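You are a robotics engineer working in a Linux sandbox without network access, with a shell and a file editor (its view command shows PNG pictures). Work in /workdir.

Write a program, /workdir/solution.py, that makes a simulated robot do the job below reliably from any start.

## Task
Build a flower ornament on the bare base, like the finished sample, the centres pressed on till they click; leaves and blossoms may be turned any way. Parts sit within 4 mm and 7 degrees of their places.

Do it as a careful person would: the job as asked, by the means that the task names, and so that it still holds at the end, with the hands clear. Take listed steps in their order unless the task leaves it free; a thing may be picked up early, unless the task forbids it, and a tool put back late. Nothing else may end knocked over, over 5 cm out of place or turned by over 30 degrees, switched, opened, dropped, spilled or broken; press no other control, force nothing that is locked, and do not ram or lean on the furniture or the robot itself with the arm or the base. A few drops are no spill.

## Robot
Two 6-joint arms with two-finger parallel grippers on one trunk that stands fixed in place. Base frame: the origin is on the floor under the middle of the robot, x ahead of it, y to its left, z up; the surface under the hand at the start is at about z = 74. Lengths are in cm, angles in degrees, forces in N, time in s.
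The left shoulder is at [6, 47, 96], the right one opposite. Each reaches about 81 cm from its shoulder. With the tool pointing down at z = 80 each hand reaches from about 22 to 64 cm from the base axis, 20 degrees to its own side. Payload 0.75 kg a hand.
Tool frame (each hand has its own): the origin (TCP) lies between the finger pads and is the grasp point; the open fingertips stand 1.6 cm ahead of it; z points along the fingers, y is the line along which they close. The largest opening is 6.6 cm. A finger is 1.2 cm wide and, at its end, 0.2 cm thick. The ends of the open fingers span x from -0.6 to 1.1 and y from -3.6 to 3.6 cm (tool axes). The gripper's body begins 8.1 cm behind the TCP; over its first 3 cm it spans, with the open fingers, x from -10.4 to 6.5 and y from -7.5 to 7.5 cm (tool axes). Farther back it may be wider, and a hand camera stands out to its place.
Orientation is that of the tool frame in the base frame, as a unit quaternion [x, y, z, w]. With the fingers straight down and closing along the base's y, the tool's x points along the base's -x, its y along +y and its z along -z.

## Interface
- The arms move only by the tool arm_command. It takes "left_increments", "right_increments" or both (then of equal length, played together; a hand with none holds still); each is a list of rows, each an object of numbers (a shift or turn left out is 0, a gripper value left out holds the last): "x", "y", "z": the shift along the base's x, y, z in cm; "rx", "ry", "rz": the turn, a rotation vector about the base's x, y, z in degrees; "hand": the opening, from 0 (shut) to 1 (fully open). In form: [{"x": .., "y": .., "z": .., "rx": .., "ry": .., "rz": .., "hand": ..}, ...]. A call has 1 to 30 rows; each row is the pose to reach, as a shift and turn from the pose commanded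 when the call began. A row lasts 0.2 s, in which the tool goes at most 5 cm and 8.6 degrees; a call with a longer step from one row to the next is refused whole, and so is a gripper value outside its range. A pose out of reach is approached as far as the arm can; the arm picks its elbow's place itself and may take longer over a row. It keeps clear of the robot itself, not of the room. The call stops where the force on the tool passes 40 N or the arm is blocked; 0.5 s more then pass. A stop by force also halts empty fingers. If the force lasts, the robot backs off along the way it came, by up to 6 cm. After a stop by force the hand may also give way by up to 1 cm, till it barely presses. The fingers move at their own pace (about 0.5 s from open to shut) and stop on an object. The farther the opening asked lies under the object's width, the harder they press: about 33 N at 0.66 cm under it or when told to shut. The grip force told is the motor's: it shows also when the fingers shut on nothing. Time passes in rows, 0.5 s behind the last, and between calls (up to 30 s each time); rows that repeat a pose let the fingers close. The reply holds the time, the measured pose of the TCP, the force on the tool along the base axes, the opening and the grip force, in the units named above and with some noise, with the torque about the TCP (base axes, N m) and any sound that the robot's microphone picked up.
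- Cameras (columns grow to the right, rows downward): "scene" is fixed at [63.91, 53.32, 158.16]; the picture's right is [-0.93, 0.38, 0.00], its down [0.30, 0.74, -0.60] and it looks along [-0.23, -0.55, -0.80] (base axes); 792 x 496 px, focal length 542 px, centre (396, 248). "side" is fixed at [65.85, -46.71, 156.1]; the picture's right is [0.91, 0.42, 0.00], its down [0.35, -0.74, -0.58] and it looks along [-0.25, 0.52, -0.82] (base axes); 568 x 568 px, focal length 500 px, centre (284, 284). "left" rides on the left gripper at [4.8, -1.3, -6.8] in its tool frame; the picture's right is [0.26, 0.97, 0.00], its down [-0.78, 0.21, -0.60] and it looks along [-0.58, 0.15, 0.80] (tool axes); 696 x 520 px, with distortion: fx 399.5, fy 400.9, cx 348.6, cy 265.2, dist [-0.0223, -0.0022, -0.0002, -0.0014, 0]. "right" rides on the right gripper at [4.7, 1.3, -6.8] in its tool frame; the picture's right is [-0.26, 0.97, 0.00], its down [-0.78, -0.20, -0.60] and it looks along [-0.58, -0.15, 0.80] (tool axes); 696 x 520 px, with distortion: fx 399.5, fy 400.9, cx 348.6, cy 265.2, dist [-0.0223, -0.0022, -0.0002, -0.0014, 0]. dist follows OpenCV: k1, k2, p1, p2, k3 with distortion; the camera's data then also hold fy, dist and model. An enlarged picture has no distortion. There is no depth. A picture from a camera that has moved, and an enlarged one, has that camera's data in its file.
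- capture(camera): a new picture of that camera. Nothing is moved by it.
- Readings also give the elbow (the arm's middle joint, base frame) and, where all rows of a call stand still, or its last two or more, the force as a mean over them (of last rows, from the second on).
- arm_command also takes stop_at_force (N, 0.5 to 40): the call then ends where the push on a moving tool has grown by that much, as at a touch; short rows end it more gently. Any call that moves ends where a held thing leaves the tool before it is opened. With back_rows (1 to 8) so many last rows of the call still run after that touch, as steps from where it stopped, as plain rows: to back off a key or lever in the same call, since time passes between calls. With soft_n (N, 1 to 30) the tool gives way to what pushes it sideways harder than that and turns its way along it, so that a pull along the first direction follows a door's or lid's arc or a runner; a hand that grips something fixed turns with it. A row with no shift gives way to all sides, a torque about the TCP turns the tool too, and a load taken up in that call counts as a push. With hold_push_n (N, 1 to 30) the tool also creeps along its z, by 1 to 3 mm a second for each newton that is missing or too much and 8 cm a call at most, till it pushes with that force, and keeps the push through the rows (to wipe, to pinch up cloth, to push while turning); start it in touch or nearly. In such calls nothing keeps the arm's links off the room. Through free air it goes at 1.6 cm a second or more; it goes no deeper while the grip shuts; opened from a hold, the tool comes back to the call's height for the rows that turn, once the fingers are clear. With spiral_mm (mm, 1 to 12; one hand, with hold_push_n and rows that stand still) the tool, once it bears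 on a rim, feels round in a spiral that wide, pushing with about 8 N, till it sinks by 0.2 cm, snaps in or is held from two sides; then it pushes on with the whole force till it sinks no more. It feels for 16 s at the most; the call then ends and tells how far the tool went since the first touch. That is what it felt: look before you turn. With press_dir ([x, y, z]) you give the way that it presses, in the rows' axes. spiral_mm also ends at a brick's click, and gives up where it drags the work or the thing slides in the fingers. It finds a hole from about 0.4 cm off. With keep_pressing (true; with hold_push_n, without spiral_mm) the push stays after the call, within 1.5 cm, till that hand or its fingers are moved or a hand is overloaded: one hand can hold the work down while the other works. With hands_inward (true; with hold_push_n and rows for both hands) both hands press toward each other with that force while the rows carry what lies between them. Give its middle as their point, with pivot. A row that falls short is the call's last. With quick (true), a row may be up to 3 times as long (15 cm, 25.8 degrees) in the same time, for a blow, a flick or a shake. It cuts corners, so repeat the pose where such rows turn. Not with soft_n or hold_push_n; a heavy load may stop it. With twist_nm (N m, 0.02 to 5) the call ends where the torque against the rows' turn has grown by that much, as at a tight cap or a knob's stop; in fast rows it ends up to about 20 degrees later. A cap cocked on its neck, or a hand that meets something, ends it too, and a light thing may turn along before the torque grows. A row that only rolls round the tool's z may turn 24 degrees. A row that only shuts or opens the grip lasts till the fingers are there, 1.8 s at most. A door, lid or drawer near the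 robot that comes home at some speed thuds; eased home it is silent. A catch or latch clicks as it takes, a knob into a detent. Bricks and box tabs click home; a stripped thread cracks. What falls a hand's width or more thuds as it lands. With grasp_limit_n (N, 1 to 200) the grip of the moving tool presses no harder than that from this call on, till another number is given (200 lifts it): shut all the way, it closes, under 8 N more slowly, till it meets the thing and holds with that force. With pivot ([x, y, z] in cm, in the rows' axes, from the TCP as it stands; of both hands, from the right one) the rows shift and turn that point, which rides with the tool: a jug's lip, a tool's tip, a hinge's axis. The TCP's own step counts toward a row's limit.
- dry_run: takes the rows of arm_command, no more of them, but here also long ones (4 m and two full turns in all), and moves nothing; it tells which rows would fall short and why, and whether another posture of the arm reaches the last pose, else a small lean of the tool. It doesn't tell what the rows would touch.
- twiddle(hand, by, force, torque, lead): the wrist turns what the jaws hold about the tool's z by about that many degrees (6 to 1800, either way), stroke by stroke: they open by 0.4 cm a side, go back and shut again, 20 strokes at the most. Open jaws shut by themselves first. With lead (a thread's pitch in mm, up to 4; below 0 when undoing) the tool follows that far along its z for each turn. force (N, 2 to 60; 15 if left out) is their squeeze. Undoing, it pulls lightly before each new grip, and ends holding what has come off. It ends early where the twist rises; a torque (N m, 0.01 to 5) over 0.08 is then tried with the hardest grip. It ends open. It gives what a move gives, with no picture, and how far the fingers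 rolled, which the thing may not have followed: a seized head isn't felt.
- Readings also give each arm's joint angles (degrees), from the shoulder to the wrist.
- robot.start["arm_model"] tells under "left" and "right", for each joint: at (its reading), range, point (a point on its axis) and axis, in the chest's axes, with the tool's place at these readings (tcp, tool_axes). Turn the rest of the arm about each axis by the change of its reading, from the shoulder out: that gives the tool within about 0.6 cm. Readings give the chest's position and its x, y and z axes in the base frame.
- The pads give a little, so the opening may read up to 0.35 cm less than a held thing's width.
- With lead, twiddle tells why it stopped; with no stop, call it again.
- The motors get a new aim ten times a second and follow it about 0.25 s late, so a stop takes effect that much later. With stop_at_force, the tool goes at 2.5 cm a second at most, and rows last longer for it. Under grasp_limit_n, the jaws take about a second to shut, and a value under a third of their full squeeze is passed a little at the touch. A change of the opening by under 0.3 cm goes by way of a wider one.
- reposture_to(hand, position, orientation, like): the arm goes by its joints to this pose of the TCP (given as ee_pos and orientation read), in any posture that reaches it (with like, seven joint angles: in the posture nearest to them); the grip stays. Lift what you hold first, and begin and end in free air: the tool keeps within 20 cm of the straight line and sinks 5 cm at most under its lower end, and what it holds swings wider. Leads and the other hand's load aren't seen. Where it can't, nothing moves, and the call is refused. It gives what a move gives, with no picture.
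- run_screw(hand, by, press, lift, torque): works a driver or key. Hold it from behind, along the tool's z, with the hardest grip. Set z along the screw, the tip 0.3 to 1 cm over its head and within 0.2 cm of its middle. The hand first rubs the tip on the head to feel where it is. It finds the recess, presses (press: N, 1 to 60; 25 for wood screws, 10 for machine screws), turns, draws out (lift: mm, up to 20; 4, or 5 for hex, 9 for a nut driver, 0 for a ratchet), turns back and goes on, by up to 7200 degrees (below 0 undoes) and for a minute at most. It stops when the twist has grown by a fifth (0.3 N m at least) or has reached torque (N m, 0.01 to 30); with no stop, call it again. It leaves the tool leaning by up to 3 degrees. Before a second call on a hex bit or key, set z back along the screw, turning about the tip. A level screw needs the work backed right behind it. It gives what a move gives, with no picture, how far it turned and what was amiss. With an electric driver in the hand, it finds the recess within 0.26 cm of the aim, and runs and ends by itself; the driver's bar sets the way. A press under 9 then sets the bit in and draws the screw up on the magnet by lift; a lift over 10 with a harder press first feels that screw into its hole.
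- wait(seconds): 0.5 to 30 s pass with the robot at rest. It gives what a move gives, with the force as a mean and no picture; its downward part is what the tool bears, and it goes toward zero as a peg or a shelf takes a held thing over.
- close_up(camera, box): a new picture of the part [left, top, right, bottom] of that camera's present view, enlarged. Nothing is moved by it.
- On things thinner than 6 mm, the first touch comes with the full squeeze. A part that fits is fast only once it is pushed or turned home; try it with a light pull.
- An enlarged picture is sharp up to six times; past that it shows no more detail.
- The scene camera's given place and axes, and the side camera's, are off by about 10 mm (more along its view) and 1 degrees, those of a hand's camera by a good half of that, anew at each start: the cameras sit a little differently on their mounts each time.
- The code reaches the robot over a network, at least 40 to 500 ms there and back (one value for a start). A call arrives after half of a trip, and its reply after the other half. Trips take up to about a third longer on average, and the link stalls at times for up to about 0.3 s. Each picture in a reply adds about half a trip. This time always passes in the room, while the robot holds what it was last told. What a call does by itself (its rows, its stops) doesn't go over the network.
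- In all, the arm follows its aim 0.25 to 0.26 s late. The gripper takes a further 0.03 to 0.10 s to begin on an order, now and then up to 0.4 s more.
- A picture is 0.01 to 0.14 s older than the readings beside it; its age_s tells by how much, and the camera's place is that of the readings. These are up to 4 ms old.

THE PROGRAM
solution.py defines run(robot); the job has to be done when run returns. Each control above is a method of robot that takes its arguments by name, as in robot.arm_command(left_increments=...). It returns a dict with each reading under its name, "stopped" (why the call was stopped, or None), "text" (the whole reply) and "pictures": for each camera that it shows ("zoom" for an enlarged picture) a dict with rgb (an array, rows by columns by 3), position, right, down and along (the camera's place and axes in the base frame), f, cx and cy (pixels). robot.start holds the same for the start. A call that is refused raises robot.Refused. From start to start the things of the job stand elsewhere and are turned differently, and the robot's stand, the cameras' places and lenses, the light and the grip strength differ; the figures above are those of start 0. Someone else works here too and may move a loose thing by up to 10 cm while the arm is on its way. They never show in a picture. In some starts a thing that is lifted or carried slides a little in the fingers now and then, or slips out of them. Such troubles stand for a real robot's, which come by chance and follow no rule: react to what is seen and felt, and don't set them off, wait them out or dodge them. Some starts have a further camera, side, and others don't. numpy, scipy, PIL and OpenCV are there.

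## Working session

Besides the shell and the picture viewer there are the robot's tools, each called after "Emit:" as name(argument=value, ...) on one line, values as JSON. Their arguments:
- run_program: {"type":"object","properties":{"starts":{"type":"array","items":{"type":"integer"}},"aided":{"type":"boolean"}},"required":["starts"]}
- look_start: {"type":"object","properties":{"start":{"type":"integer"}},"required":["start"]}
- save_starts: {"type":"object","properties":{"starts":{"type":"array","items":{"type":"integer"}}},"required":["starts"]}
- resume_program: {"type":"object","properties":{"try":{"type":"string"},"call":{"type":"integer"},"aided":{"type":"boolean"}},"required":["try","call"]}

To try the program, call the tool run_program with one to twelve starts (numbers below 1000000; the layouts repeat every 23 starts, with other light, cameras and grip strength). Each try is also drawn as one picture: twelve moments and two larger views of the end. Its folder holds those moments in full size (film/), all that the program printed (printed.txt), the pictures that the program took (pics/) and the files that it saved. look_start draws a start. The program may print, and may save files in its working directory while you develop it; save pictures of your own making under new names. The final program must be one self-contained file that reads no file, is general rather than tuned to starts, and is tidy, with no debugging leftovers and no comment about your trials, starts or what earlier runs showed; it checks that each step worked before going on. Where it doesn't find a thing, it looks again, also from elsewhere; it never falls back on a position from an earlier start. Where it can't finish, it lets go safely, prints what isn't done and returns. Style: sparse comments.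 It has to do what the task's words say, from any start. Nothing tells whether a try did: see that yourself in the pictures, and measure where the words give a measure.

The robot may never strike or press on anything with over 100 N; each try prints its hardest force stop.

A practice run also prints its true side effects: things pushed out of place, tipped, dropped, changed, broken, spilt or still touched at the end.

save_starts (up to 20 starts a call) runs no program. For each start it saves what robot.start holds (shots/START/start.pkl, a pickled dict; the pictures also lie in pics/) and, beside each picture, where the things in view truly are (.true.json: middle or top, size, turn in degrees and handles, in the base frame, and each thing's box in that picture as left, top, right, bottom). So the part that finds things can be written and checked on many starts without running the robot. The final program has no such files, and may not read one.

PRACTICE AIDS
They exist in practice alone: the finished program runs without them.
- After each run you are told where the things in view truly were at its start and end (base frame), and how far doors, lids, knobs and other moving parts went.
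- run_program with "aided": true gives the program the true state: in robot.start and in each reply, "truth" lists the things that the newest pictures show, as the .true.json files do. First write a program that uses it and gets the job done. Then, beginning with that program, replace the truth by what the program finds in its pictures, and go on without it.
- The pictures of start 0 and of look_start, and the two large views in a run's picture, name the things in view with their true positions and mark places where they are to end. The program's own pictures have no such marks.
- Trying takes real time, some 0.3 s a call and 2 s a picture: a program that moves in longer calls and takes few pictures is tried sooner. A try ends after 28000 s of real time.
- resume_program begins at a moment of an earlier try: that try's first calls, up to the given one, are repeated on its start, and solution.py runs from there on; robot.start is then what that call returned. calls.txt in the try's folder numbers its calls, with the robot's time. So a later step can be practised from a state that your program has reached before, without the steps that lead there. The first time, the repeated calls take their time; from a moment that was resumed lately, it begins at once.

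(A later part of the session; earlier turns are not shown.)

```bash
cd /workdir && cat src/00_head.py src/10_shapes.py src/20_vision.py
```

```text
"""Builds the clay flower ornament: hearts on the pegs, then stem, leaf, blossom and centre for each flower.

Every part is located by fitting its outline to the pictures. One hand carries it, and both
hand cameras line it up with its place before it is lowered.
"""
import collections
import copy
import functools
import itertools
import math

import cv2
import numpy as np
from scipy.spatial import ConvexHull
from scipy.spatial.transform import Rotation

cv2.setNumThreads(1)

HANDS = ("left", "right")
UP = np.array([0.0, 0.0, 1.0])
TABLE = 74.0


class Failed(Exception):
    """A step did not work out; the caller may look again and retry."""


# ---------------------------------------------------------------- geometry

def unit(v):
    return np.asarray(v, float) / (np.linalg.norm(v) + 1e-12)


def turn(rotvec):
    angle = math.hypot(*rotvec) + 1e-30
    x, y, z = (float(v) / angle for v in rotvec)
    c, s = math.cos(angle), math.sin(angle)
    k = 1 - c
    return np.array([[c + x * x * k, x * y * k - z * s, x * z * k + y * s],
                     [x * y * k + z * s, c + y * y * k, y * z * k - x * s],
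                     [x * z * k - y * s, y * z * k + x * s, c + z * z * k]])


def rotvec(R):
    cosine, axis = (R[0, 0] + R[1, 1] + R[2, 2] - 1) / 2, np.array([R[2, 1] - R[1, 2], R[0, 2] - R[2, 0], R[1, 0] - R[0, 1]]) / 2
    if cosine < -0.9:
        return Rotation.from_matrix(R).as_rotvec()
    sine = math.hypot(*axis) + 1e-30
    return axis * (math.atan2(sine, cosine) / sine)


def yawed(degrees):
    return turn([0, 0, np.radians(degrees)])


def pose(p=(0, 0, 0), R=np.eye(3)):
    T = np.zeros((4, 4))
    T[:3, :3], T[:3, 3], T[3, 3] = R, p, 1
    return T


def inverse(T):
    return pose(-T[:3, :3].T @ T[:3, 3], T[:3, :3].T)


def apply(T, points):
    return np.asarray(points, float) @ T[:3, :3].T + T[:3, 3]


def shifted(T, d):
    return pose(T[:3, 3] + d, T[:3, :3])


def heading(v):
    return np.degrees(np.arctan2(v[1], v[0]))


def toward(degrees):
    return np.array([np.cos(np.radians(degrees)), np.sin(np.radians(degrees)), 0.0])


def wrap(degrees, period=360.0):
    return (degrees + period / 2) % period - period / 2


def angle_between(a, b):
    return np.degrees(np.arccos(np.clip(unit(a) @ unit(b), -1, 1)))


def swing(a, b):
    """The shortest rotation that takes direction a to direction b."""
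    return turn(unit(np.cross(a, b)) * np.radians(angle_between(a, b)))


def flat(v):
    return float(np.hypot(v[0], v[1]))


def tool_axes(azimuth, tilt):
    """Fingers closing level, leaning by tilt from straight down toward the azimuth."""
    z = toward(azimuth) * np.sin(np.radians(tilt)) - UP * np.cos(np.radians(tilt))
    y = toward(azimuth + 90)
    return np.column_stack([np.cross(y, z), y, z])


# ---------------------------------------------------------------- the kit, in cm

class Shape:
    """Convex pieces and hole rims. rough: how far the thing strays from them; grain: step of a search;
    balls and block: stand-ins for keeping clear of it; halo: how much more than itself it is taken to hide."""

    def __init__(self, pieces, holes=(), balls=(), block=None, rough=0.02, grain=0.12, halo=0.1, exact_from=-np.inf):
        self.pieces, self.holes, self.block = [np.asarray(p, float) for p in pieces], list(holes), block
        self.balls = np.array(balls, float).reshape(-1, 4) if block is None else top_edge(*block)
        self.rough, self.grain, self.halo, self.exact_from = rough, grain, halo, exact_from
        self.cloud = np.vstack([p[::1 + len(p) // 40] for p in self.pieces])
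        self.middle = (self.cloud.min(0) + self.cloud.max(0)) / 2
        self.radius = np.linalg.norm(self.cloud - self.middle, axis=1).max()
        self.faces = [np.unique(ConvexHull(p).equations.round(4), axis=0) for p in self.pieces]


def ring(radius, z, x=0.0, y=0.0, n=32):
    a = np.arange(n) * 2 * np.pi / n
    return np.column_stack([x + radius * np.cos(a), y + radius * np.sin(a), np.full(n, z)])


def lathe(*profile):
    return np.vstack([ring(r, z) for r, z in profile])


def square(side, z):
    return np.array([(x * side / 2, y * side / 2, z) for x in (-1, 1) for y in (-1, 1)])


def arc(x, y, a, b, first, last, n):
    t = np.radians(np.linspace(first, last, n))
    return np.column_stack([x + a * np.cos(t), y + b * np.sin(t)])


def slab(length, width, height):
    a = np.linspace(-0.5, 0.5, 15)
    rim = [(u * length, v * width) for u in a for v in (-0.5, 0.5)] + [(v * length, u * width) for u in a for v in (-0.5, 0.5)]
    return np.array([(x, y, z) for x, y in rim for z in (0, height)])


def top_edge(length, width, height):
    ends = square(1, height) * [length, width, 1]
    sides = [np.linspace(ends[i], ends[j], int(flat(ends[i] - ends[j]) / 1.2) + 2) for i, j in ((0, 1), (1, 3), (3, 2), (2, 0))]
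    return np.pad(np.vstack(sides), ((0, 0), (0, 1)))


def pillow(border, *levels):
    """A flat convex piece: its border, counter-clockwise, is drawn in by some way at each height."""
    border = np.asarray(border, float)
    along = np.roll(border, -1, 0) - np.roll(border, 1, 0)
    outward = np.column_stack([along[:, 1], -along[:, 0]]) / np.linalg.norm(along, axis=1)[:, None]
    return np.vstack([np.column_stack([border - inset * outward, np.full(len(border), z)]) for inset, z in levels])


def blossom_shape():
    petal = pillow(np.vstack([arc(1.849, 0, 1.02, 1.128, -108, 108, 17), [(0.8, 0.75), (0, 0), (0.8, -0.75)]]),
                   (0.06, 0), (0, 0.15), (0, 0.84), (0.06, 0.96), (0.25, 1.06))
    rim = np.vstack([ring(2.3, 0.55, n=15), ring(1.2, 0.55, n=6)])
    return Shape([petal @ yawed(72 * k).T for k in range(5)], [ring(0.329, 1.0, n=20)],
                 [(*p, 0.58) for p in rim], rough=0.025)


def leaf_shape():
    quarter = [(2.843, 0.02), (2.7, 0.166), (2.2, 0.448), (1.5, 0.7), (0.9, 0.914), (0.45, 1.085), (0, 1.152)]
    half = quarter + [(-x, y) for x, y in quarter[-2::-1]]
    return Shape([pillow(half + [(-x, -y) for x, y in half], (0.06, 0), (0, 0.11), (0, 0.8), (0.155, 0.88))],
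                 [ring(0.641, 0.942, n=24)], [(x, y, 0.5, 0.55) for x, y in ((0, 0.6), (0, -0.6), (1.2, 0), (-1.2, 0), (2.3, 0), (-2.3, 0))])


def heart_shape():
    lobe = pillow(np.vstack([arc(1.103, 0.638, 1.061, 1.021, -35, 170, 19), [(-0.3, 0), (0, -1.688), (1.331, -0.609)]]),
                  (0.05, 0), (0, 0.11), (0, 0.99), (0.05, 1.1), (0.25, 1.15))
    tip = pillow([(0.03, -1.88), (0.45, -1.28), (-0.45, -1.28), (-0.03, -1.88)], (0.05, 0.02), (0, 0.11), (0, 0.99), (0.1, 1.09))
    return Shape([lobe, lobe * [-1, 1, 1], tip], [square(0.866, 1.145)],
                 [(s * x, y, 0.6, 0.6) for x, y in ((1.55, 0.6), (0.9, 1.05), (0.9, -0.3), (0.1, -1.25)) for s in (1, -1)])


def stem_shape(length):
    collar, shoulder = length - COLLAR, length - SHOULDER
    return Shape([lathe((0.5, 0), (0.584, 0.09), (0.584, collar - 0.3)),
                  lathe((0.584, collar - 0.59), (0.883, collar - 0.3), (0.883, collar)),
                  lathe((0.584, collar), (0.584, shoulder - 0.085), (0.5, shoulder)),
                  lathe((0.286, shoulder), (0.286, length - 0.095), (0.19, length))],
                 balls=[(0, 0, z, 0.6) for z in np.linspace(0.6, length - 0.6, int(length))] + [(0, 0, collar - 0.2, 0.9)],
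                 rough=0.012, grain=0.08)


@functools.lru_cache(64)
def gripper(opening):
    """Both fingers in the tool frame; only their last 3.5 cm are exact."""
    tip = np.array([(0.92, 0.01, 1.66), (-0.08, 0.01, 1.66), (0.92, 0.15, 1.66), (-0.08, 0.15, 1.66),
                    (1.82, 0.45, -3), (-1.79, 0.47, -3), (1.82, 2.22, -3), (-1.79, 1.6, -3)])
    root = np.array([(x, y, z) for x, z in ((1.7, -2.3), (2.9, -3.8), (3.1, -5.5), (-1.6, -2.5), (-2.7, -5.5))
                     for y in (0.45 - 0.09 * (z + 3), 2.2 - 0.3 * (z + 3))])
    return Shape([piece * [1, side, 1] + [0, side * opening / 2, 0] for piece in (tip, root) for side in (1, -1)],
                 rough=0.012, grain=0.06, exact_from=-1.8)


def hand_boxes(opening, side):
    """The hand as boxes in the tool frame, fingertips first: low corner, high corner, and how much each is padded."""
    y, eye, boxes = opening / 2, -1.35 * side, []
    for x0, x1, y0, y1, z0, z1, pad in ((-0.3, 1.0, 0, 0.45, 0.9, 1.6, 0), (-0.65, 1.15, 0.05, 0.8, 0, 0.9, 0), (-1.05, 1.35, 0.15, 1.2, -1, 0, 0.05),
                                        (-1.5, 1.6, 0.25, 1.6, -2.2, -1, 0.1), (-1.9, 1.9, 0.35, 2.0, -3.4, -2.2, 0.1),
                                        (-2.4, 2.25, 0.45, 2.3, -4.5, -3.4, 0.1), (-2.6, 2.6, 0.45, 2.4, -7.3, -4.5, 0.1)):
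        boxes += [(x0, y + y0, z0, x1, y + y1, z1, pad), (x0, -y - y1, z0, x1, -y - y0, z1, pad)]
    boxes += [(-2.2, -7.5, -10, 2, 7.5, -7.4, 0.4), (-10.4, -2.4, -13, -3, 2.4, -9.3, 0.6), (-2.8, -3, -23, 2.8, 3, -11, 0.7),
              (-3, -4.5, -12.5, 3.3, 4.5, -9, 0.4), (2, eye - 0.5, -8.4, 4.5, eye + 0.5, -7.7, 0.3), (5.4, eye - 0.4, -7.6, 5.4, eye + 0.4, -7.6, 1.35)]
    boxes = np.array(boxes, float)
    return boxes[:, :3], boxes[:, 3:6], boxes[:, 6]


def corners(low, high):
    return np.where((np.arange(8)[:, None] >> np.arange(3)) % 2, high[..., None, :], low[..., None, :])


# hue from, hue to, saturation where it begins to count and where it counts fully
COLOURS = {"clay": (8, 27, 0.28, 0.42), "green": (72, 140, 0.16, 0.28), "pink": (322, 356, 0.12, 0.24),
           "blue": (195, 222, 0.18, 0.32), "purple": (262, 305, 0.12, 0.24), "red": (345, 368, 0.35, 0.52),
           "orange": (20, 38, 0.50, 0.64), "yellow": (36, 60, 0.40, 0.58), "wood": (28, 52, 0.18, 0.32)}

BASE_TOP, FOOT, PEG_TOP = 3.0, 0.9, 4.2
COLLAR, SHOULDER, BLOSSOM_HEIGHT = 4.86, 1.89, 1.04
# as on the sample: the hole in the base, the stem's length and the blossom's colour; the peg and its heart
FLOWERS = [((3.5, 2.3), 9.6, "white"), ((-10.5, 2.3), 11.6, "pink"), ((10.5, 2.7), 13.6, "purple"), ((-3.5, 2.7), 15.6, "blue")]
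HEARTS = [((-7.0, -2.27), "red"), ((7.0, -2.27), "orange")]

BASE = Shape([slab(28, 10.6, BASE_TOP)], [ring(0.64, BASE_TOP, *hole) for hole, _, _ in FLOWERS],
             block=(28, 10.6, BASE_TOP), rough=0.015, grain=0.3, halo=-0.02)
PEG = Shape([np.vstack([square(0.8, 0), square(0.8, 1.11), square(0.62, PEG_TOP - BASE_TOP)])], balls=[(0, 0, 0.7, 0.6)],
            rough=0.012, grain=0.08, exact_from=0.1)
RACK = Shape([slab(21.6, 4.3, BASE_TOP)], block=(22, 4.7, BASE_TOP), halo=0.15)
SOCKET = Shape([slab(5.4, 5.4, BASE_TOP)], halo=0.15)
STAND = Shape([slab(36, 120, 6)], block=(36, 120, 6.1))
PALM = Shape(corners(*hand_boxes(0, 0)[:2])[14:17], halo=0.3)
LINK = Shape([square(7, -3).tolist() + square(7, 33).tolist()])
LENGTHS = [length for _, length, _ in FLOWERS]
SHAPES = {**{length: stem_shape(length) for length in LENGTHS}, "blossom": blossom_shape(), "leaf": leaf_shape(), "heart": heart_shape(),
          "centre": Shape([lathe((0.861, 0), (0.941, 0.074), (0.938, 0.851), (0.836, 1.148), (0.45, 1.34), (0.1, 1.4))],
                          balls=[(0, 0, 0.6, 0.95)], grain=0.08)}
# after how many degrees each kind looks the same again; 0 for the round ones
PERIOD = {"blossom": 72, "leaf": 180, "heart": 360, "centre": 0, "stem": 0}


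# ---------------------------------------------------------------- outline fitting

def doubt(shift, angle, about=(0, 0, 0)):
    """Covariance of a pose in its own axes, from deviations in cm and in degrees about a point."""
    root = np.diag(np.r_[np.broadcast_to(shift, 3), np.radians(np.broadcast_to(angle, 3))])
    root[:3, 3:] = np.cross(about, root[3:, 3:]).T
    return root @ root.T


def difference(A, B):
    D = inverse(A) @ B
    return np.r_[D[:3, 3], rotvec(D[:3, :3])]


class Body:
    """A frame whose pose relative to its parent is uncertain (with a covariance) or given (without)."""

    def __init__(self, local, covariance=None, parent=None, shape=None, colour=None):
        self.local, self.prior = np.array(local), np.array(local)
        self.parent, self.shape, self.colour = parent, shape, colour
        self.covariance = self.spread = covariance

    @property
    def origin(self):
        return self

    @property
    def T(self):
        return self.local if self.parent is None else self.parent.T @ self.local

    def chain(self):
        return [self] + (self.parent.chain() if self.parent else [])

    def assume(self, local, covariance):
        self.local, self.prior, self.covariance = np.array(local), np.array(local), covariance


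class Twin(Body):
    """A held part as one view saw it: the same place in the hand, wherever the hand has gone since."""
    origin = None
    local = property(lambda self: self.origin.local)
    covariance = property(lambda self: self.origin.covariance)

    def __init__(self, part):
        self.origin, self.parent, self.shape, self.colour = part, part.parent, part.shape, part.colour


class View:
    """An undistorted picture, seen from the body of its camera."""

    def __init__(self, picture, camera, gain, blockers=()):
        self.camera, self.blockers = camera, list(blockers)
        self.f, self.centre = picture["f"], np.array([picture["cx"], picture["cy"]], float)
        self.picture, self.gain, self.cache = picture, np.float32(gain / 255), {}
        self.size = np.array(picture["rgb"].shape[1::-1])

    @property
    def rgb(self):
        if "rgb" not in self.cache:
            raw = self.picture["rgb"].astype(np.float32)
            gain = self.gain + (self.gain.max() - self.gain) * ramp(raw, 200, 250)  # glare has lost its colour cast
            self.cache["rgb"] = cv2.GaussianBlur(raw * gain, (0, 0), 0.8)
        return self.cache["rgb"]

    @property
    def hsv(self):
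        if "hsv" not in self.cache:
            self.cache["hsv"] = cv2.cvtColor(self.rgb, cv2.COLOR_RGB2HSV)
        return self.cache["hsv"]

    @property
    def feature(self):
        """Brightness and two colour contrasts, in which edges are sought."""
        if "feature" not in self.cache:
            r, g, b = cv2.split(np.sqrt(self.rgb + 0.02))
            self.cache["feature"] = cv2.merge([(r + g + b) / 3, 1.3 * (r - g), 0.9 * (g - b)])
        return self.cache["feature"]

    def project(self, points):
        local = apply(inverse(self.camera.T), points)
        depth = local[..., 2]
        return self.centre + self.f * local[..., :2] / np.maximum(depth, 0.1)[..., None], depth

    def rays(self, uv):
        xy = (np.asarray(uv, float) - self.centre) / self.f
        return np.concatenate([xy, np.ones_like(xy[..., :1])], -1) @ self.camera.T[:3, :3].T

    def on_plane(self, uv, height):
        origin, rays = self.camera.T[:3, 3], self.rays(uv)
        return origin + rays * ((height - origin[2]) / np.minimum(rays[..., 2], -1e-3))[..., None]

    def inside(self, uv, margin=0):
        return np.all((uv >= margin) & (uv <= self.size - 1 - margin), -1)

    def likeness(self, colour):
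        """How well each pixel matches a colour, from 0 to 1."""
        if colour not in self.cache:
            h, s, v = cv2.split(self.hsv)
            if colour == "white":
                m = ramp(s, 0.34, 0.22) * ramp(v, 0.25, 0.45)
            elif colour == "dark":
                m = ramp(v, 0.9, 0.1)
            elif colour == "glare":
                m = ramp(self.picture["rgb"].max(2).astype(np.float32), 215, 235)
            else:
                low, high, dull, vivid = COLOURS[colour]
                off = np.abs(wrap(h - (low + high) / 2)) - (high - low) / 2
                m = ramp(off, 8, 0) * ramp(s, dull, vivid) * ramp(s * v, 0.02, 0.05)
            self.cache[colour] = m.astype(np.float32)
        return self.cache[colour]

    def edges(self, shrink):
        """Edge strength across eight directions, in a picture made smaller."""
        if shrink not in self.cache:
            small = cv2.resize(self.feature, None, fx=1 / shrink, fy=1 / shrink, interpolation=cv2.INTER_AREA)
            gx, gy = (cv2.Sobel(small, cv2.CV_32F, *d) / 4 for d in ((1, 0), (0, 1)))
            total = np.sqrt((gx * gx + gy * gy).sum(2))
            maps = []
            for a in np.arange(8) * np.pi / 8:
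                across = np.linalg.norm(gx * np.float32(np.cos(a)) + gy * np.float32(np.sin(a)), axis=2)
                maps.append(cv2.GaussianBlur((across / (total + 1e-6)) ** 6 * total / (total + 0.05), (0, 0), 0.8))
            self.cache[shrink] = np.array(maps)
        return self.cache[shrink]


def ramp(x, zero, one):
    return np.clip((x - zero) / (one - zero), 0, 1)


def pick_pixels(image, uv):
    uv = uv.astype(np.float32)
    return cv2.remap(image, uv[..., 0], uv[..., 1], cv2.INTER_LINEAR, borderMode=cv2.BORDER_REPLICATE)


class Patch:
    """The picture of one convex piece of a body."""

    def __init__(self, view, points):
        uv, depth = view.project(points)
        front = depth > 0.8
        self.seen = front.sum() > 2
        if not self.seen:
            return
        uv, depth, points = uv[front], depth[front], points[front]
        order = cv2.convexHull(uv.astype(np.float32), returnPoints=False)[:, 0]
        self.uv, self.depth, self.points = uv[order], depth[order], points[order]
        self.side = np.roll(self.uv, -1, 0) - self.uv
        self.length = np.linalg.norm(self.side, axis=1) + 1e-9
        self.normal = np.column_stack([self.side[:, 1], -self.side[:, 0]]) / self.length[:, None]
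        self.offset = (self.normal * self.uv).sum(1)
        self.seen = len(order) > 2 and bool(np.all(self.uv.max(0) > -200) and np.all(self.uv.min(0) < view.size + 200))

    def distance(self, uv):
        return (uv @ self.normal.T - self.offset).max(1)

    def border(self, step):
        ends = np.cumsum(self.length)
        along = np.arange(step / 2, min(ends[-1], 4000 * step), step)
        i = np.searchsorted(ends, along)
        j = (i + 1) % len(ends)
        t = 1 - (ends[i] - along) / self.length[i]
        w = t / self.depth[j] / (t / self.depth[j] + (1 - t) / self.depth[i])
        points = self.points[i] + w[:, None] * (self.points[j] - self.points[i])
        return points, self.uv[i] + t[:, None] * self.side[i], self.normal[i]


def patches(view, body):
    T = body.T
    return [p for p in (Patch(view, apply(T, piece)) for piece in body.shape.pieces) if p.seen]


def hidden(view, body, points):
    """Which of these points lie behind another body."""
    covered, origin = np.zeros(len(points), bool), view.camera.T[:3, 3]
    far = np.linalg.norm(points - origin, axis=1)
    rays = (points - origin) / far[:, None]
    others = [(other.T, other.shape) for other in view.blockers if body is None or other.origin is not body.origin]
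    middles = np.reshape([T[:3, :3] @ shape.middle + T[:3, 3] for T, shape in others], (-1, 3)) - origin
    depth = middles @ rays.T
    apart = (middles ** 2).sum(1)[:, None] - depth ** 2 + (depth - np.clip(depth, 0, far)) ** 2
    close = apart < (np.array([shape.radius for _, shape in others])[:, None] + 0.5) ** 2
    for k in np.flatnonzero(close.any(1)):
        (T, shape), near = others[k], np.flatnonzero(close[k])
        eye, along = apply(inverse(T), origin), rays[near] @ T[:3, :3]
        for faces in shape.faces:
            slope = along @ faces[:, :3].T
            at = (shape.halo - faces[:, :3] @ eye - faces[:, 3]) / np.where(np.abs(slope) < 1e-9, 1e-9, slope)
            enter, leave = np.where(slope < -1e-9, at, 0).max(1), np.where(slope < -1e-9, np.inf, at).min(1)
            covered[near] |= (enter < leave) & (enter < far[near]) & (leave > 1)
    return covered


def outline(view, body, step=5.0, margin=4):
    """Visible border samples of a body: points, pixels, outward normals, and whether they rim a hole."""
    own, T = patches(view, body), body.T
    eye = apply(inverse(T), view.camera.T[:3, 3])
    holes = [Patch(view, apply(T, rim)) for rim in body.shape.holes if unit(eye - rim.mean(0))[2] > 0.12]
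    found = [np.zeros((0, 8))]
    for p in own + [h for h in holes if h.seen]:
        is_hole = p not in own
        points, uv, normal = p.border(step / 2 if is_hole else step)
        keep = view.inside(uv, margin) & ((points - T[:3, 3]) @ T[:3, 2] > body.shape.exact_from)
        for other in own:
            if other is not p and not is_hole:
                keep &= other.distance(uv + normal) > 0
        found.append(np.column_stack([points, uv, normal, np.full(len(uv), is_hole)])[keep])
    found = np.vstack(found)
    found = found[~hidden(view, body, found[:, :3])]
    return found[:, :3], found[:, 3:5], found[:, 5:7], found[:, 7] > 0


def seek_edges(view, body, uv, normal, is_hole, reach):
    """The offset along each normal of the edge that best fits the body's colour, and its quality."""
    stride = max(1.0, reach / 12)
    n = int(np.ceil(reach / stride)) + 3
    s = np.arange(-n, n + 1) * stride
    line = uv[:, None] + s[None, :, None] * normal[:, None]
    feature, like = pick_pixels(view.feature, line), pick_pixels(view.likeness(body.colour), line)
    change = feature[:, 2:] - feature[:, :-2]
    strength = np.linalg.norm(change, axis=2)
    g = strength[:, 2:-2]
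    inner, outer = (like[:, :-6] + like[:, 1:-5]) / 2, (like[:, 6:] + like[:, 5:-1]) / 2
    if body.colour == "white":
        fits = (0.25 + 0.75 * inner) * np.where(change[:, 2:-2, 0] < 0, 1.0, 0.6)
    elif body.colour == "dark":
        fits = np.where(change[:, 2:-2, 0] > 0, 1.0, 0.1)
    else:
        fits = (0.06 + 0.94 * inner) * (1 - 0.7 * outer)
    fits[is_hole] = ((0.3 + 0.7 * outer) * np.where(change[:, 2:-2, 0] > 0, 1.0, 0.3))[is_hole]
    peak = (g >= strength[:, 1:-3]) & (g >= strength[:, 3:-1]) & view.inside(line[:, 3:-3], 2)
    quality = fits * peak * ramp(g, 0.008, 0.04) * (0.6 + 0.4 * ramp(g, 0.04, 0.25))
    best = np.argmax(quality * np.exp(-0.7 * (s[3:-3] / reach) ** 2), 1)
    row = np.arange(len(uv))
    before, at, after = (strength[row, best + k] for k in (1, 2, 3))
    fraction = np.clip(0.5 * (after - before) / np.maximum(2 * at - before - after, 1e-6), -0.5, 0.5)
    return s[best + 3] + fraction * stride, quality[row, best]


def leverage(free, body, points, slope):
    """How the points of a body move along their slopes when each free body moves."""
    J = np.zeros((len(points), 6 * len(free)))
    for b in body.chain():
        if b.origin in free:
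            T, k = b.T, 6 * free.index(b.origin)
            J[:, k:k + 6] = np.hstack([slope @ T[:3, :3], np.cross(points - T[:3, 3], slope) @ T[:3, :3]])
    return J


def adjust(matches, steps=3, also=()):
    """Moves the free bodies so that matched points land on their edges; gives them and their joint covariance."""
    ends = [b for m in matches for b in (m["body"], m["view"].camera)] + list(also)
    free = list(dict.fromkeys(b.origin for end in ends for b in end.chain() if b.covariance is not None))
    for _ in range(steps):
        H, g = np.zeros((6 * len(free),) * 2), np.zeros(6 * len(free))
        for i, b in enumerate(free):
            k, J = slice(6 * i, 6 * i + 6), np.eye(6)
            J[:3, :3] = b.prior[:3, :3].T @ b.local[:3, :3]
            pull = J.T @ np.linalg.inv(b.covariance)
            H[k, k] += pull @ J
            g[k] += pull @ difference(b.prior, b.local)
        for m in matches:
            view, points, normal = m["view"], apply(m["body"].T, m["points"]), m["normal"]
            uv, depth = view.project(points)
            error = ((uv - m["target"]) * normal).sum(1)
            slope = np.column_stack([view.f * normal, -((uv - view.centre) * normal).sum(1)])
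            slope = slope @ view.camera.T[:3, :3].T / depth[:, None]
            J = leverage(free, m["body"], points, slope) - leverage(free, view.camera, points, slope)
            w = m["weight"] / (1 + (error / m["scale"]) ** 2) ** 2
            H += J.T @ (J * w[:, None])
            g += J.T @ (w * error)
        spread = np.linalg.inv(H)
        step = -spread @ g
        for i, b in enumerate(free):
            k = slice(6 * i, 6 * i + 6)
            b.local, b.spread = b.local @ pose(step[k][:3], turn(step[k][3:])), spread[k, k]
    return free, spread


def fit(pairs, slack=(0.4, 0.25, 0.15, 0.08, 0.05), earlier=()):
    """Fits the bodies to their pictures together, and gives the matches; slack is how far each pass seeks, in cm."""
    for far in slack:
        matches = []
        for view, body in pairs:
            points, uv, normal, is_hole = outline(view, body)
            if len(uv) < 4:
                continue
            px = view.f / view.project(points)[1]
            rough = np.where(is_hole, 0.012, body.shape.rough)
            reach = float(np.clip(np.median(px) * max(far, 2 * body.shape.rough), 2.5, 60))
            offset, quality = seek_edges(view, body, uv, normal, is_hole, reach)
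            noise = np.hypot(0.5, rough * px)
            share = np.minimum(1, np.where(is_hole, 10.0, 5.0) / (0.6 * px))
            matches.append(dict(view=view, body=body, points=apply(inverse(body.T), points), normal=normal,
                                target=uv + offset[:, None] * normal, weight=quality * share / noise ** 2,
                                scale=np.maximum(2.2 * noise, 0.9 * far * px)))
        if matches:
            adjust(matches + list(earlier))
    return matches


def agreement(view, body, around=None):
    """The share of the visible outline (or of that around a point) that lies on a fitting edge, and its length in cm."""
    found = outline(view, body, 3.0)
    points, uv, normal, is_hole = found if around is None else (a[np.linalg.norm(found[0] - around, axis=1) < 3.4] for a in found)
    if len(uv) < 6:
        return 0.0, 0.0
    px = view.f / view.project(points)[1]
    near = np.hypot(1.3, 2.2 * body.shape.rough * px)
    offset, quality = seek_edges(view, body, uv, normal, is_hole, max(2.5, 1.5 * float(np.median(near))))
    length = np.where(is_hole, 1.5, 3.0) / px
    return float(np.average((np.abs(offset) < near) * ramp(quality, 0.08, 0.35), weights=length)), float(length.sum())


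def silhouette(view, body, shrink=1):
    mask = np.zeros(tuple(np.round(view.size[::-1] / shrink).astype(int)), np.uint8)
    for p in patches(view, body):
        corners = np.clip((p.uv + 0.5) / shrink - 0.5, -3e4, 3e4)
        cv2.fillConvexPoly(mask, np.round(corners * 16).astype(np.int32), 1, shift=4)
    return mask


def scan(view, body, radius, yaws=(0,)):
    """Seeks the body within radius cm of its place, at these turns, and moves it to the best match."""
    start = body.local.copy()
    px = view.f / max(2.0, np.median(view.project(apply(body.T, body.shape.cloud))[1]))
    shrink = int(np.clip(round(px * body.shape.grain), 1, 12))
    edges = view.edges(shrink)
    height, width = edges.shape[1:]
    like = cv2.resize(view.likeness(body.colour), (width, height), interpolation=cv2.INTER_AREA)
    n = int(min(radius * px / shrink + 2, 90))
    stack = np.pad(np.concatenate([edges, like[None]]), ((0, 0), (n + 4,) * 2, (n + 4,) * 2))
    windows = np.lib.stride_tricks.sliding_window_view(stack, (2 * n + 1, 2 * n + 1), (1, 2))
    dy, dx = np.mgrid[-n:n + 1, -n:n + 1]
    penalty = 0.12 * (dx * dx + dy * dy) / n ** 2
    best = (-1.0, None)
    for yaw in yaws:
        body.local = start @ pose(R=yawed(yaw))
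        points, uv, normal, is_hole = outline(view, body, 2.0 * shrink, 0)
        if len(uv) < 8:
            continue
        bins = np.round(np.arctan2(normal[:, 1], normal[:, 0]) / (np.pi / 8)).astype(int) % 8
        chosen = np.arange(0, len(uv), 1 + len(uv) // 100)
        rim, score = chosen[~is_hole[chosen]], 0.0
        terms = [(rim, 8, -2.0, 0.3)] if body.colour == "white" else [(rim, 8, -2.0, 0.7), (rim, 8, 2.0, -0.45)]
        for i, layer, out, weight in [(chosen, bins[chosen], 0.0, 1.0)] + terms:
            x, y = np.clip(np.round((uv[i] + 0.5) / shrink + 3.5 + out * normal[i]).astype(int), 0, (width + 7, height + 7)).T
            score = score + weight * windows[layer, y, x].sum(0)
        score = score / len(chosen) - penalty
        k = np.unravel_index(np.argmax(score), score.shape)
        if score[k] > best[0]:
            match = dict(view=view, body=body, points=apply(inverse(body.T), points), normal=normal,
                         target=uv + shrink * np.array([dx[k], dy[k]]), scale=1e4,
                         weight=np.full(len(uv), 30.0 / len(uv) / shrink ** 2))
            best = (float(score[k]), yaw, match)
    body.local = start
    if best[1] is not None:
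        body.local, body.prior = start @ pose(R=yawed(best[1])), body.prior @ pose(R=yawed(best[1]))
        adjust([best[2]])
    return best[0]
```

```bash
cd /workdir && cat src/30_arm.py src/40_calibration.py src/45_space.py
```

```text
# ---------------------------------------------------------------- arm kinematics

class Kinematics:
    """Joints in radians: waist, shoulder, elbow, forearm roll, wrist pitch, wrist roll."""

    def __init__(self, model, chest):
        real = [i for i, (low, high) in enumerate(model["range"]) if high > low]
        self.real = real
        self.limits = np.radians(model["range"])[real]
        at, point = np.radians(model["at"])[real], np.array(model["point"])[real] + chest
        self.side = float(np.sign(model["axis"][0][2]))
        self.shoulder = point[1]
        upper, fore = point[2] - point[1], point[4] - point[2]
        self.upper, self.fore = np.linalg.norm(upper), np.linalg.norm(fore)
        self.hand = np.linalg.norm(np.array(model["tcp"]) + chest - point[4])
        self.kink = np.arctan2(upper @ toward(np.degrees(self.side * at[0])), upper[2]) - at[1]

    def frames(self, q):
        """The tool's pose, and a point on each joint's axis with that axis."""
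        R = turn([0, 0, self.side * q[0]])
        pitch = R[:, 1]
        elbow = self.shoulder + self.upper * (R @ [np.sin(q[1] + self.kink), 0, np.cos(q[1] + self.kink)])
        R = R @ turn([0, q[1] + q[2] - np.pi / 2, 0])
        wrist, along = elbow + self.fore * R[:, 0], R[:, 0]
        R = R @ turn([self.side * q[3], 0, 0])
        bend = R[:, 1]
        R = R @ turn([0, q[4], 0]) @ turn([self.side * q[5], 0, 0])
        tool = pose(wrist + self.hand * R[:, 0], np.column_stack([-R[:, 2], R[:, 1], R[:, 0]]))
        points = np.array([self.shoulder, self.shoulder, elbow, wrist, wrist, wrist])
        return tool, points, np.array([self.side * UP, pitch, pitch, self.side * along, bend, self.side * R[:, 0]])

    def forward(self, q):
        return self.frames(q)[0]

    def jacobian(self, q):
        tool, points, axes = self.frames(q)
        return np.vstack([np.cross(axes, tool[:3, 3] - points).T, axes.T])

    def solve(self, T, near=None):
        """Joints for a tool pose, elbow up, with the wrist nearest to a posture; None where out of reach."""
        w = T[:3, 3] - self.hand * T[:3, 2] - self.shoulder
        far = np.linalg.norm(w)
        if not 8 < far < self.upper + self.fore - 0.3:
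            return None
        lift = np.arccos((self.upper ** 2 + far ** 2 - self.fore ** 2) / (2 * self.upper * far))
        inner = np.arccos((self.upper ** 2 + self.fore ** 2 - far ** 2) / (2 * self.upper * self.fore))
        waist, shoulder = np.arctan2(w[1], w[0]), np.arctan2(flat(w), w[2]) - lift - self.kink
        elbow = np.pi - inner + self.kink
        M = (turn([0, 0, waist]) @ turn([0, shoulder + elbow - np.pi / 2, 0])).T @ np.column_stack([T[:3, 2], T[:3, 1], -T[:3, 0]])
        q = np.array([self.side * waist, shoulder, elbow, self.side * np.arctan2(M[1, 0], -M[2, 0]),
                      np.arccos(np.clip(M[0, 0], -1, 1)), self.side * np.arctan2(M[0, 1], M[0, 2])])
        flipped = np.r_[q[:3], wrap(q[3] + np.pi, 2 * np.pi), -q[4], wrap(q[5] + np.pi, 2 * np.pi)]
        return min(q, flipped, key=lambda j: abs(j[3] - (0 if near is None else near[3])))

    def load(self, q):
        """Roughly the torque of the arm's own weight on each joint, in N m."""
        tool, points, axes = self.frames(q)
        masses = ((0.8, (points[1] + points[2]) / 2, 1), (0.75, (points[2] + points[3]) / 2, 2),
                  (0.9, 0.55 * points[3] + 0.45 * tool[:3, 3], 5))
        return sum(-0.098 * kg * (np.cross(at - points, UP) * axes).sum(1) * (np.arange(6) <= last) for kg, at, last in masses)


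def camera_pose(picture):
    u, _, v = np.linalg.svd(np.column_stack([picture["right"], picture["down"], picture["along"]]))
    return pose(picture["position"], u @ v)


def moved_by(x):
    return pose(x[:3], turn(x[3:]))


class Arm:
    """One arm: its true pose from the readings, and commands that make up for sag and joint friction."""
    SAG = np.radians([0, 0.16, 0.11, 0.3, 0.4, 0])
    BAND = np.radians([0.2, 0.65, 0.45, 0.2, 0.2, 0.25])
    GIVE = np.radians([0.8, 0.24, 0.24, 1.0, 0.5, 1.0])
    # deviations of the calibration: six joint offsets, flex of four joints, the camera's mount
    UNSURE = np.r_[np.radians([1.5, 1.0, 1.0, 3.0, 3.0, 3.0, 0.05, 0.1, 0.3, 0.3]), 0.5, 0.5, 1.0, np.radians([0.7] * 3)]

    def __init__(self, robot, hand):
        self.robot, self.hand = robot, hand
        self.kin = Kinematics(robot.start["arm_model"][hand], np.array(robot.start["chest position"]))
        self.fix, self.tension = np.zeros(16), np.zeros(6)
        self.note(robot.start)
        self.nominal_mount = inverse(self.read) @ camera_pose(robot.start["pictures"][hand])
        self.aim, self.trust, self.held, self.width, self.heard = None, 0.0, None, 0.0, ""
        self.anchor = self.frame = None

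    def bodies(self):
        """Fingers and palm as they stand. Their frame hangs on an anchor, which takes up the arm's error hereabouts."""
        T = self.T
        if self.anchor is None or np.linalg.norm(difference(self.anchor.prior, T) * [1, 1, 1, 30, 30, 30]) > 14:
            self.anchor, self.frame = Body(T, doubt(0.25, 0.4)), None
        local = inverse(self.anchor.prior) @ T
        if self.frame is None or np.abs(self.frame.prior - local).max() > 0.02:
            self.frame = Body(local, doubt(0.02, 0.08), self.anchor)
        if self.held:
            self.held.parent = self.frame
        _, elbow, wrist = self.kin.frames(self.joints)[1][1:4]
        links = [Body(pose(a, swing(UP, b - a)), shape=LINK) for a, b in ((self.kin.shoulder, elbow), (elbow, wrist))]
        return [Body(np.eye(4), None, self.frame, shape) for shape in (gripper(round(self.opening, 2)), PALM)] + links

    @property
    def bias(self):
        """Takes the tool's pose by the readings to that by the latest pictures."""
        return self.frame.T @ inverse(self.anchor.prior @ self.frame.prior)

    def note(self, reply):
        self.read = pose(reply[self.hand + "_ee_pos"], Rotation.from_quat(reply[self.hand + "_orientation"]).as_matrix())
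        self.q = np.radians(reply[self.hand + "_joint angles"])[self.kin.real]
        self.opening = reply[self.hand + "_opening"]
        self.force = np.array(reply.get(self.hand + "_mean force", reply[self.hand + "_contact_force"]))

    @staticmethod
    def offsets(load, fix):
        return fix[:6] + np.r_[0, fix[6:10], 0] * load

    def true(self, read, q):
        """The true pose of the tool, from the readings of its pose and of the joints."""
        return read @ inverse(self.kin.forward(q)) @ self.kin.forward(q + self.offsets(self.kin.load(q), self.fix))

    @property
    def T(self):
        return self.true(self.read, self.q)

    @property
    def mount(self):
        return self.nominal_mount @ moved_by(self.fix[10:])

    @property
    def joints(self):
        """The true joint angles; the tool's pose is read more finely than the joints themselves."""
        rough = self.q + self.offsets(self.kin.load(self.q), self.fix)
        fine = self.kin.solve(self.T, rough)
        return rough if fine is None or abs(rough[4]) < 0.12 else fine

    @property
    def holding(self):
        return self.held is not None and self.opening > (0.7 if self.held.length else 1.4)

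    @property
    def clicked(self):
        """Whether a snap has been heard, and no pop of it coming undone."""
        return self.heard.rfind("snap") > self.heard.rfind("pop")

    def command_for(self, joints, tension):
        load = self.kin.load(joints)
        return joints - self.offsets(load, self.fix) - self.SAG * load + tension

    def send(self, commands, opening=None, **options):
        """Plays joint commands as rows; the first command is the one that holds now."""
        poses = [self.kin.forward(commands[0])]
        for a, b in zip(commands, commands[1:]):
            for n in range(1, 80):
                more = [self.kin.forward(a + (b - a) * (i + 1) / n) for i in range(n)]
                steps = np.array([difference(A, B) for A, B in zip(poses[-1:] + more, more)])
                if (np.linalg.norm(steps[:, :3], axis=1).max() < 4.0 and np.linalg.norm(steps[:, 3:], axis=1).max() < 0.14
                        and np.abs(b - a).max() < 0.17 * n):
                    break
            poses += more
        self.aim = commands[-1]
        for first in range(0, len(poses) - 1, 30):
            origin, rows = poses[first], []
            for T in poses[first + 1:first + 31]:
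                values = np.r_[T[:3, 3] - origin[:3, 3], np.degrees(rotvec(T[:3, :3] @ origin[:3, :3].T))]
                rows.append(dict(zip(("x", "y", "z", "rx", "ry", "rz"), values.tolist())))
                if opening is not None:
                    rows[-1]["hand"] = float(np.clip(opening / 6.6, 0, 1))
            reply = self.robot.arm_command(**{self.hand + "_increments": rows}, **options)
            self.note(reply)
            self.heard += " ".join(line for line in reply["text"].splitlines() if line.startswith("heard"))
            if "heard" in reply["text"] or reply["stopped"]: log("  !", self.hand, reply["stopped"], reply["text"].splitlines()[-1], self.opening)  #D
            if reply["stopped"]:
                self.aim, self.tension = None, np.zeros(6)
                raise Failed(f"the {self.hand} arm was stopped: {reply['stopped']}")

    def command_now(self):
        """The joint command that holds now: as it was sent, corrected by where the arm came to rest."""
        implied = self.command_for(self.joints, self.tension)
        return implied if self.aim is None else implied + self.trust * (self.aim - implied)

    def follow(self, path, opening=None, rest=0, gently=False):
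        """Moves through true joint postures. gently: each joint first takes up its slack."""
        start = last = self.joints
        commands = [self.command_now()]
        for joints in path:
            step = joints - last
            before, self.tension = self.tension, np.where(np.abs(step) > 3e-4, np.sign(step) * self.BAND, self.tension)
            if gently and len(commands) == 1 and np.any(before * self.tension <= 0):
                commands += [self.command_for(last, self.tension)] * 2
            commands.append(self.command_for(joints, self.tension))
            last = joints
        self.trust = 0.4 if np.abs(last - start).max() < 0.06 else 0.0
        self.send(commands + commands[-1:] * rest, opening)

    def line(self, goal, step=1.0):
        """The joint postures along a straight line from the present pose."""
        T, joints, path = self.T, self.joints, []
        way, spin = goal[:3, 3] - T[:3, 3], rotvec(goal[:3, :3] @ T[:3, :3].T)
        n = int(max(np.linalg.norm(way), 25 * np.linalg.norm(spin)) / step) + 1
        for i in range(1, n + 1):
            joints = self.kin.solve(pose(T[:3, 3] + way * i / n, turn(spin * i / n) @ T[:3, :3]), joints)
            if joints is None:
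                raise Failed("out of reach")
            path.append(joints)
        return path

    def slide(self, goal, step=1.0, rest=1):
        self.follow(self.line(goal, step), rest=rest, gently=True)

    def descend(self, goal, drop, rise):
        """Comes straight down by drop to a pose, each joint always from the same side; rise: goes up there first."""
        high, low = (self.kin.solve(shifted(goal, up * UP), self.joints) for up in (drop, 0))
        if high is None or low is None:
            raise Failed("out of reach")
        now, self.trust = self.command_now(), 1.0
        self.tension = np.where(low - high > -1e-6, self.BAND, -self.BAND)
        down = [self.command_for(joints, self.tension) for joints in np.linspace(high, low, int(drop / 0.35) + 2)]
        self.send([now] + [self.command_for(high, -1.2 * self.tension)] * 3 * rise + down + down[-1:])

    def grip(self, opening, newtons=200):
        self.send([self.command_now()] * 2, opening, grasp_limit_n=newtons)

    def rest(self):
        self.send([self.command_now()] * 2)

    def press(self, forces):
        """Adds these downward forces one after the other till a click is heard, and takes them away again."""
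        now, bend = self.command_now(), self.GIVE * (self.kin.jacobian(self.joints)[:3].T @ -UP) / 100
        self.aim = now
        for newtons in forces:
            if not self.clicked:
                self.send([self.aim, (self.aim + now + bend * newtons) / 2] + [now + bend * newtons] * 2)
                log("  press", newtons, self.T[:3, 3], self.force)  #D
        self.send([self.aim, (self.aim + now) / 2, now - bend, now - bend])

    def settle(self, goal, point, side, height, tries=5):
        """Nudges the arm till a point of the tool is at its goal, and gives what is left of the way."""
        for attempt in range(tries + 1):
            miss = apply(goal, point) - apply(self.T, point)
            turned = np.degrees(np.linalg.norm(difference(goal, self.T)[3:]))
            if attempt == tries or (flat(miss) < side and abs(miss[2]) < height and turned < 1.5):
                return miss
            self.follow(self.line(goal, 0.5), rest=1, gently=flat(miss) > 0.4 or abs(miss[2]) > 0.4)


# ---------------------------------------------------------------- calibration

def whitener(covariance):
    return np.linalg.inv(np.linalg.cholesky(covariance))


class Calibration:
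    """Finds the joint offsets and camera mounts of both arms from their pictures of the base and the fingers."""

    def __init__(self, arms, base):
        self.arms, self.base, self.guess = list(arms), base.copy(), base.copy()
        self.views, self.fingers = [], {}

    def add_view(self, arm, picture, camera):
        """camera: a body that was fitted to the base at its present estimate."""
        read = camera_pose(picture) @ inverse(arm.nominal_mount) @ inverse(arm.kin.forward(arm.q))
        self.views.append((arm, read, arm.q, arm.kin.load(arm.q), inverse(self.base) @ camera.T,
                           whitener(camera.spread + doubt(0.03, 0.1))))

    def add_fingers(self, arm, camera):
        self.fingers[arm] = (camera.local, whitener(camera.spread + doubt(0.02, 0.2)))

    def solve(self):
        def unpack(x):
            fixes = {arm: x[3 + 16 * i:19 + 16 * i] * Arm.UNSURE for i, arm in enumerate(self.arms)}
            return self.guess @ pose([3 * x[0], 3 * x[1], 0], yawed(3 * x[2])), fixes

        def errors(x):
            base, fixes = unpack(x)
            mounts = {arm: arm.nominal_mount @ moved_by(fixes[arm][10:]) for arm in self.arms}
            rows = [white @ difference(base @ seen, read @ arm.kin.forward(q + arm.offsets(load, fixes[arm])) @ mounts[arm])
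                    for arm, read, q, load, seen, white in self.views]
            return np.array(rows + [white @ difference(seen, mounts[arm]) for arm, (seen, white) in self.fingers.items()])

        shift = difference(self.guess, self.base)
        x = np.r_[shift[:2] / 3, np.degrees(shift[5]) / 3, np.concatenate([arm.fix / Arm.UNSURE for arm in self.arms])]
        for step in range(4):
            e = errors(x)
            J = np.stack([(errors(x + 1e-4 * d) - e) / 1e-4 for d in np.eye(len(x))], -1).reshape(-1, len(x))
            w = np.repeat(1 / (1 + (e ** 2).sum(1) / 16 * (step > 0)), 6)
            x = x - np.linalg.solve(J.T @ (J * w[:, None]) + np.eye(len(x)), J.T @ (w * e.ravel()) + x)
        self.base, fixes = unpack(x)
        for arm in self.arms:
            arm.fix = fixes[arm]
        return np.linalg.norm(errors(x), axis=1)


def white_balance(picture):
    """Gains that turn the table to a middle grey."""
    view = View(picture, Body(camera_pose(picture)), np.ones(3))
    spots = np.array([(x, y, TABLE) for x in np.arange(22, 68, 0.7) for y in np.arange(-30, 30, 0.7)])
    uv, depth = view.project(spots)
    uv = uv[view.inside(uv, 2) & (depth > 1)].astype(int)
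    colours = cv2.blur(view.rgb, (3, 3))[uv[:, 1], uv[:, 0]] + 0.004 if len(uv) > 200 else view.rgb[::8, ::8].reshape(-1, 3) + 0.004
    colours = colours[colours.mean(1) > 0.6 * np.percentile(colours.mean(1), 50)]
    tint = np.log(colours / colours.mean(1, keepdims=True))
    for keep in (70, 60):
        off = np.linalg.norm(tint - np.median(tint, 0), axis=1)
        near = off <= np.percentile(off, keep)
        colours, tint = colours[near], tint[near]
    return 0.5 / np.median(colours.mean(1)) / np.exp(np.median(tint, 0))


def fit_fingers(arm, pictures, opening):
    """The camera's place in the tool frame, from the fingers in the mean of several pictures."""
    mean = np.mean([p["rgb"] / np.median(p["rgb"]) for p in pictures], 0) * 128
    picture, best = dict(pictures[0], rgb=mean), None
    fingers, camera = Body(np.eye(4), shape=gripper(opening), colour="dark"), Body(arm.mount)
    view = View(picture, camera, np.ones(3))
    for depth in np.arange(-2.4, 2.5, 0.6):
        view.camera = Body(arm.nominal_mount @ pose([0, 0, depth]), doubt((0.5, 0.5, 1.0), 0.7))
        scan(view, fingers, 1.8)
        view.camera.prior = arm.nominal_mount
        fit([(view, fingers)], (0.4, 0.3, 0.2, 0.1, 0.05, 0.03))
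        score, length = agreement(view, fingers)
        if length > 6 and (best is None or score > best[0]):
            best = (score, view.camera)
    return best or (0.0, None)


# ---------------------------------------------------------------- keeping clear

class Part(Body):
    """A piece of the kit. Its parent is nothing while it is loose, a hand while it is held, else what it sits on."""

    def __init__(self, kind, colour, length, T):
        super().__init__(T, None, None, SHAPES[length or kind], colour)
        self.kind, self.length, self.sort = kind, length, (kind, colour, length)
        self.score, self.seat, self.handy, self.fallen = 0.0, None, False, False
        self.unsure(0.6)

    def __str__(self):
        return f"the {self.length} cm stem" if self.length else f"the {self.colour} {self.kind}"

    @property
    def awry(self):
        return self.T[2, 2] < 0.99

    @property
    def middle(self):
        return apply(self.T, self.shape.middle)

    def unsure(self, shift):
        """Lets the next fit move the part along what it stands on, or freely if it has fallen."""
        turning = 10 if PERIOD[self.kind] else 0.1
        if self.awry or self.fallen:
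            self.assume(self.local, doubt(shift, (10, 10, turning), self.shape.middle))
        else:
            self.assume(self.local, doubt((shift, shift, 0.07), (0.5, 0.5, turning)))


def resting(shape, place, R):
    """The pose of a shape that lies at a place, turned so."""
    return pose(place - R @ shape.middle * [1, 1, 0] - (shape.cloud @ R[2]).min() * UP, R)


def covers(block, points, margin=0.0):
    """Which points lie over or under a block."""
    return np.all(np.abs(apply(inverse(block.T), points)[..., :2]) < np.array(block.shape.block[:2]) / 2 + margin, -1)


def balls_of(bodies):
    return np.vstack([[0, 0, 0, 0.0]] + [np.column_stack([apply(b.T, b.shape.balls[:, :3]), b.shape.balls[:, 3]]) for b in bodies])


def arm_balls(arm, joints, room):
    tool, points, _ = arm.kin.frames(joints)
    hand = ([(0, y, -9.2, 3.2) for y in (-5.5, -2, 2, 5.5)] + [(x, 0, -10.3, 3.0) for x in (-5, -8.5)] + [(4.7, 0, -7.3, 2.4)]
            + [(0, 0, z, 4.0) for z in (-13.5, -17, -20.5)]
            + [(0.3, s * (arm.opening / 2 + 0.55 * r), z, r) for s in (1, -1) for z, r in ((1, 0.7), (-0.4, 1.2), (-2.4, 1.9), (-5.2, 2.8))])
    hand = np.array(hand)
    links = np.vstack([np.linspace(points[1], points[2], 6), np.linspace(points[2], points[3], 7)])
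    return np.vstack([np.column_stack([apply(tool, hand[:, :3]), hand[:, 3] + room]),
                      np.column_stack([links, np.full(len(links), 4.5 + room)])])


def segment_distance(points, a, b):
    t = np.clip((points - a) @ (b - a) / ((b - a) @ (b - a)), 0, 1)
    return np.linalg.norm(points - a - t[:, None] * (b - a), axis=1)


class Room:
    """What one arm has to keep clear of, with its fingers so far open and this load (balls in the tool frame)."""

    def __init__(self, arm, bodies, more_balls, opening, load=None):
        self.arm, self.balls, self.load = arm, np.vstack([balls_of(bodies), more_balls]), load
        low, high, self.pad = hand_boxes(opening, arm.kin.side)
        self.middle, self.half = (low + high)[:, None] / 2, (high - low)[:, None] / 2
        self.corners = corners(low, high).reshape(-1, 3)
        blocks = [body for body in bodies if body.shape.block]
        self.sizes = np.array([body.shape.block for body in blocks])[:, None] / 2
        self.blocks = np.array([inverse(body.T @ pose(body.shape.block[2] / 2 * UP)) for body in blocks])

    def over(self, points):
        """How far each point is from the table and the blocks."""
        local = points @ self.blocks[:, :3, :3].transpose(0, 2, 1) + self.blocks[:, None, :3, 3]
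        return np.minimum((np.abs(local) - self.sizes).max(2).min(0), points[:, 2] - TABLE)

    def clearance(self, joints, working=False):
        """The least distance to anything; working fingers may come right down to the table and the blocks."""
        tool, points, _ = self.arm.kin.frames(joints)
        local = apply(inverse(tool), self.balls[:, :3])
        near = ((local - [0, 0, -8]) ** 2).sum(1) < 400
        local, radius = local[near], self.balls[near, 3]
        out = np.maximum(np.abs(local - self.middle) - self.half, 0)
        gaps = (np.sqrt((out * out).sum(2)) - radius).min(1, initial=9)
        floor = self.over(apply(tool, self.corners)).reshape(-1, 8).min(1)
        if working:
            floor[:8] = 4 * floor[:8] + 0.8
        least = [5.0, (np.minimum(gaps, floor) - self.pad).min(),
                 (segment_distance(self.balls[:, :3], points[2], points[3]) - self.balls[:, 3]).min() - 5]
        if self.load is not None:
            least.append((np.linalg.norm(local - self.load[:, None, :3], axis=2) - radius - self.load[:, 3:]).min(initial=9))
            least.append((self.over(apply(tool, self.load[:, :3])) - self.load[:, 3]).min())
        return float(min(least))

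    def free(self, a, b, start, goal):
        """Whether the way between two postures is clear; less room is asked near the ends of the whole route."""
        n = int(np.abs(b - a) @ [55, 50, 45, 15, 20, 10] / 1.8) + 2
        for i in sorted(range(1, n + 1), key=lambda i: -(i & -i)):
            joints = a + (b - a) * i / n
            place = self.arm.kin.forward(joints)[:3, 3]
            wanted = min([2.2] + [room - 0.3 + 0.12 * np.linalg.norm(place - end) for end, room in (start, goal)])
            if self.clearance(joints) < wanted:
                return False
        return True

    def route(self, a, b):
        """Postures to pass between a and b, or None."""
        kin = self.arm.kin
        ends = [(kin.forward(q)[:3, 3], self.clearance(q)) for q in (a, b)]

        def raised(q, up, back):
            T = kin.forward(q)
            wrist = T[:3, 3] - kin.hand * T[:3, 2] - kin.shoulder
            for more in (0, 3, 6, 10):
                higher = kin.solve(shifted(T, up * UP - (back + more) * toward(heading(wrist))), q)
                if higher is not None and ease(kin, higher, 0) > -3:
                    return higher if np.abs(higher - q)[3] < 0.6 else np.r_[higher[:3], q[3:]]

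        ways = [(0, 0), (4, 0), (8, 0), (13, 0), (6, 6), (19, 3), (13, 12), (25, 8), (3, 10)]
        first, last = ([q if way == (0, 0) else raised(q, *way) for way in ways] for q in (a, b))
        first = [q for q in first if q is a or (q is not None and self.free(a, q, *ends))]
        last = [q for q in last if q is b or (q is not None and self.free(q, b, *ends))]
        pairs = sorted(itertools.product(first, last), key=lambda p: np.abs(p[0] - a)[:3].sum() + np.abs(p[1] - b)[:3].sum())
        for p, q in pairs:
            if self.free(p, q, *ends):
                return [via for via in (p, q) if via is not a and via is not b]
        home = rest_posture(self.arm)
        p = next((q for q in first if self.free(q, home, *ends)), None)
        q = next((q for q in last if self.free(home, q, *ends)), None)
        return None if p is None or q is None else [via for via in (p, home, q) if via is not a and via is not b]


def ease(kin, joints, least_bend=11.0):
    """0 for a comfortable posture, less for one near the end of reach or with a stretched or twisted wrist."""
    if joints is None or np.any(joints < kin.limits[:, 0] + 0.06) or np.any(joints > kin.limits[:, 1] - [0.06, 0.005, 0.06, 0.06, 0.06, 0.06]):
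        return -99.0
    elbow, roll, bend = np.degrees([joints[2] - kin.kink, abs(joints[3]), abs(joints[4])])
    if elbow < 16 or bend < least_bend or roll > 115 or abs(joints[5]) > 2.9:
        return -99.0
    return -(2.5 * ramp(elbow, 50, 16) ** 2 + 0.6 * ramp(roll, 25, 100) + ramp(bend, 2 * least_bend + 1, least_bend)
             + 0.8 * ramp(elbow, 125, 160))


def radial(arm, point):
    return heading(np.asarray(point) - arm.kin.shoulder)


def rest_posture(arm):
    place = arm.kin.shoulder + [17, 9 * arm.kin.side, 11]
    return arm.kin.solve(pose(place, tool_axes(radial(arm, place), 5)))
```

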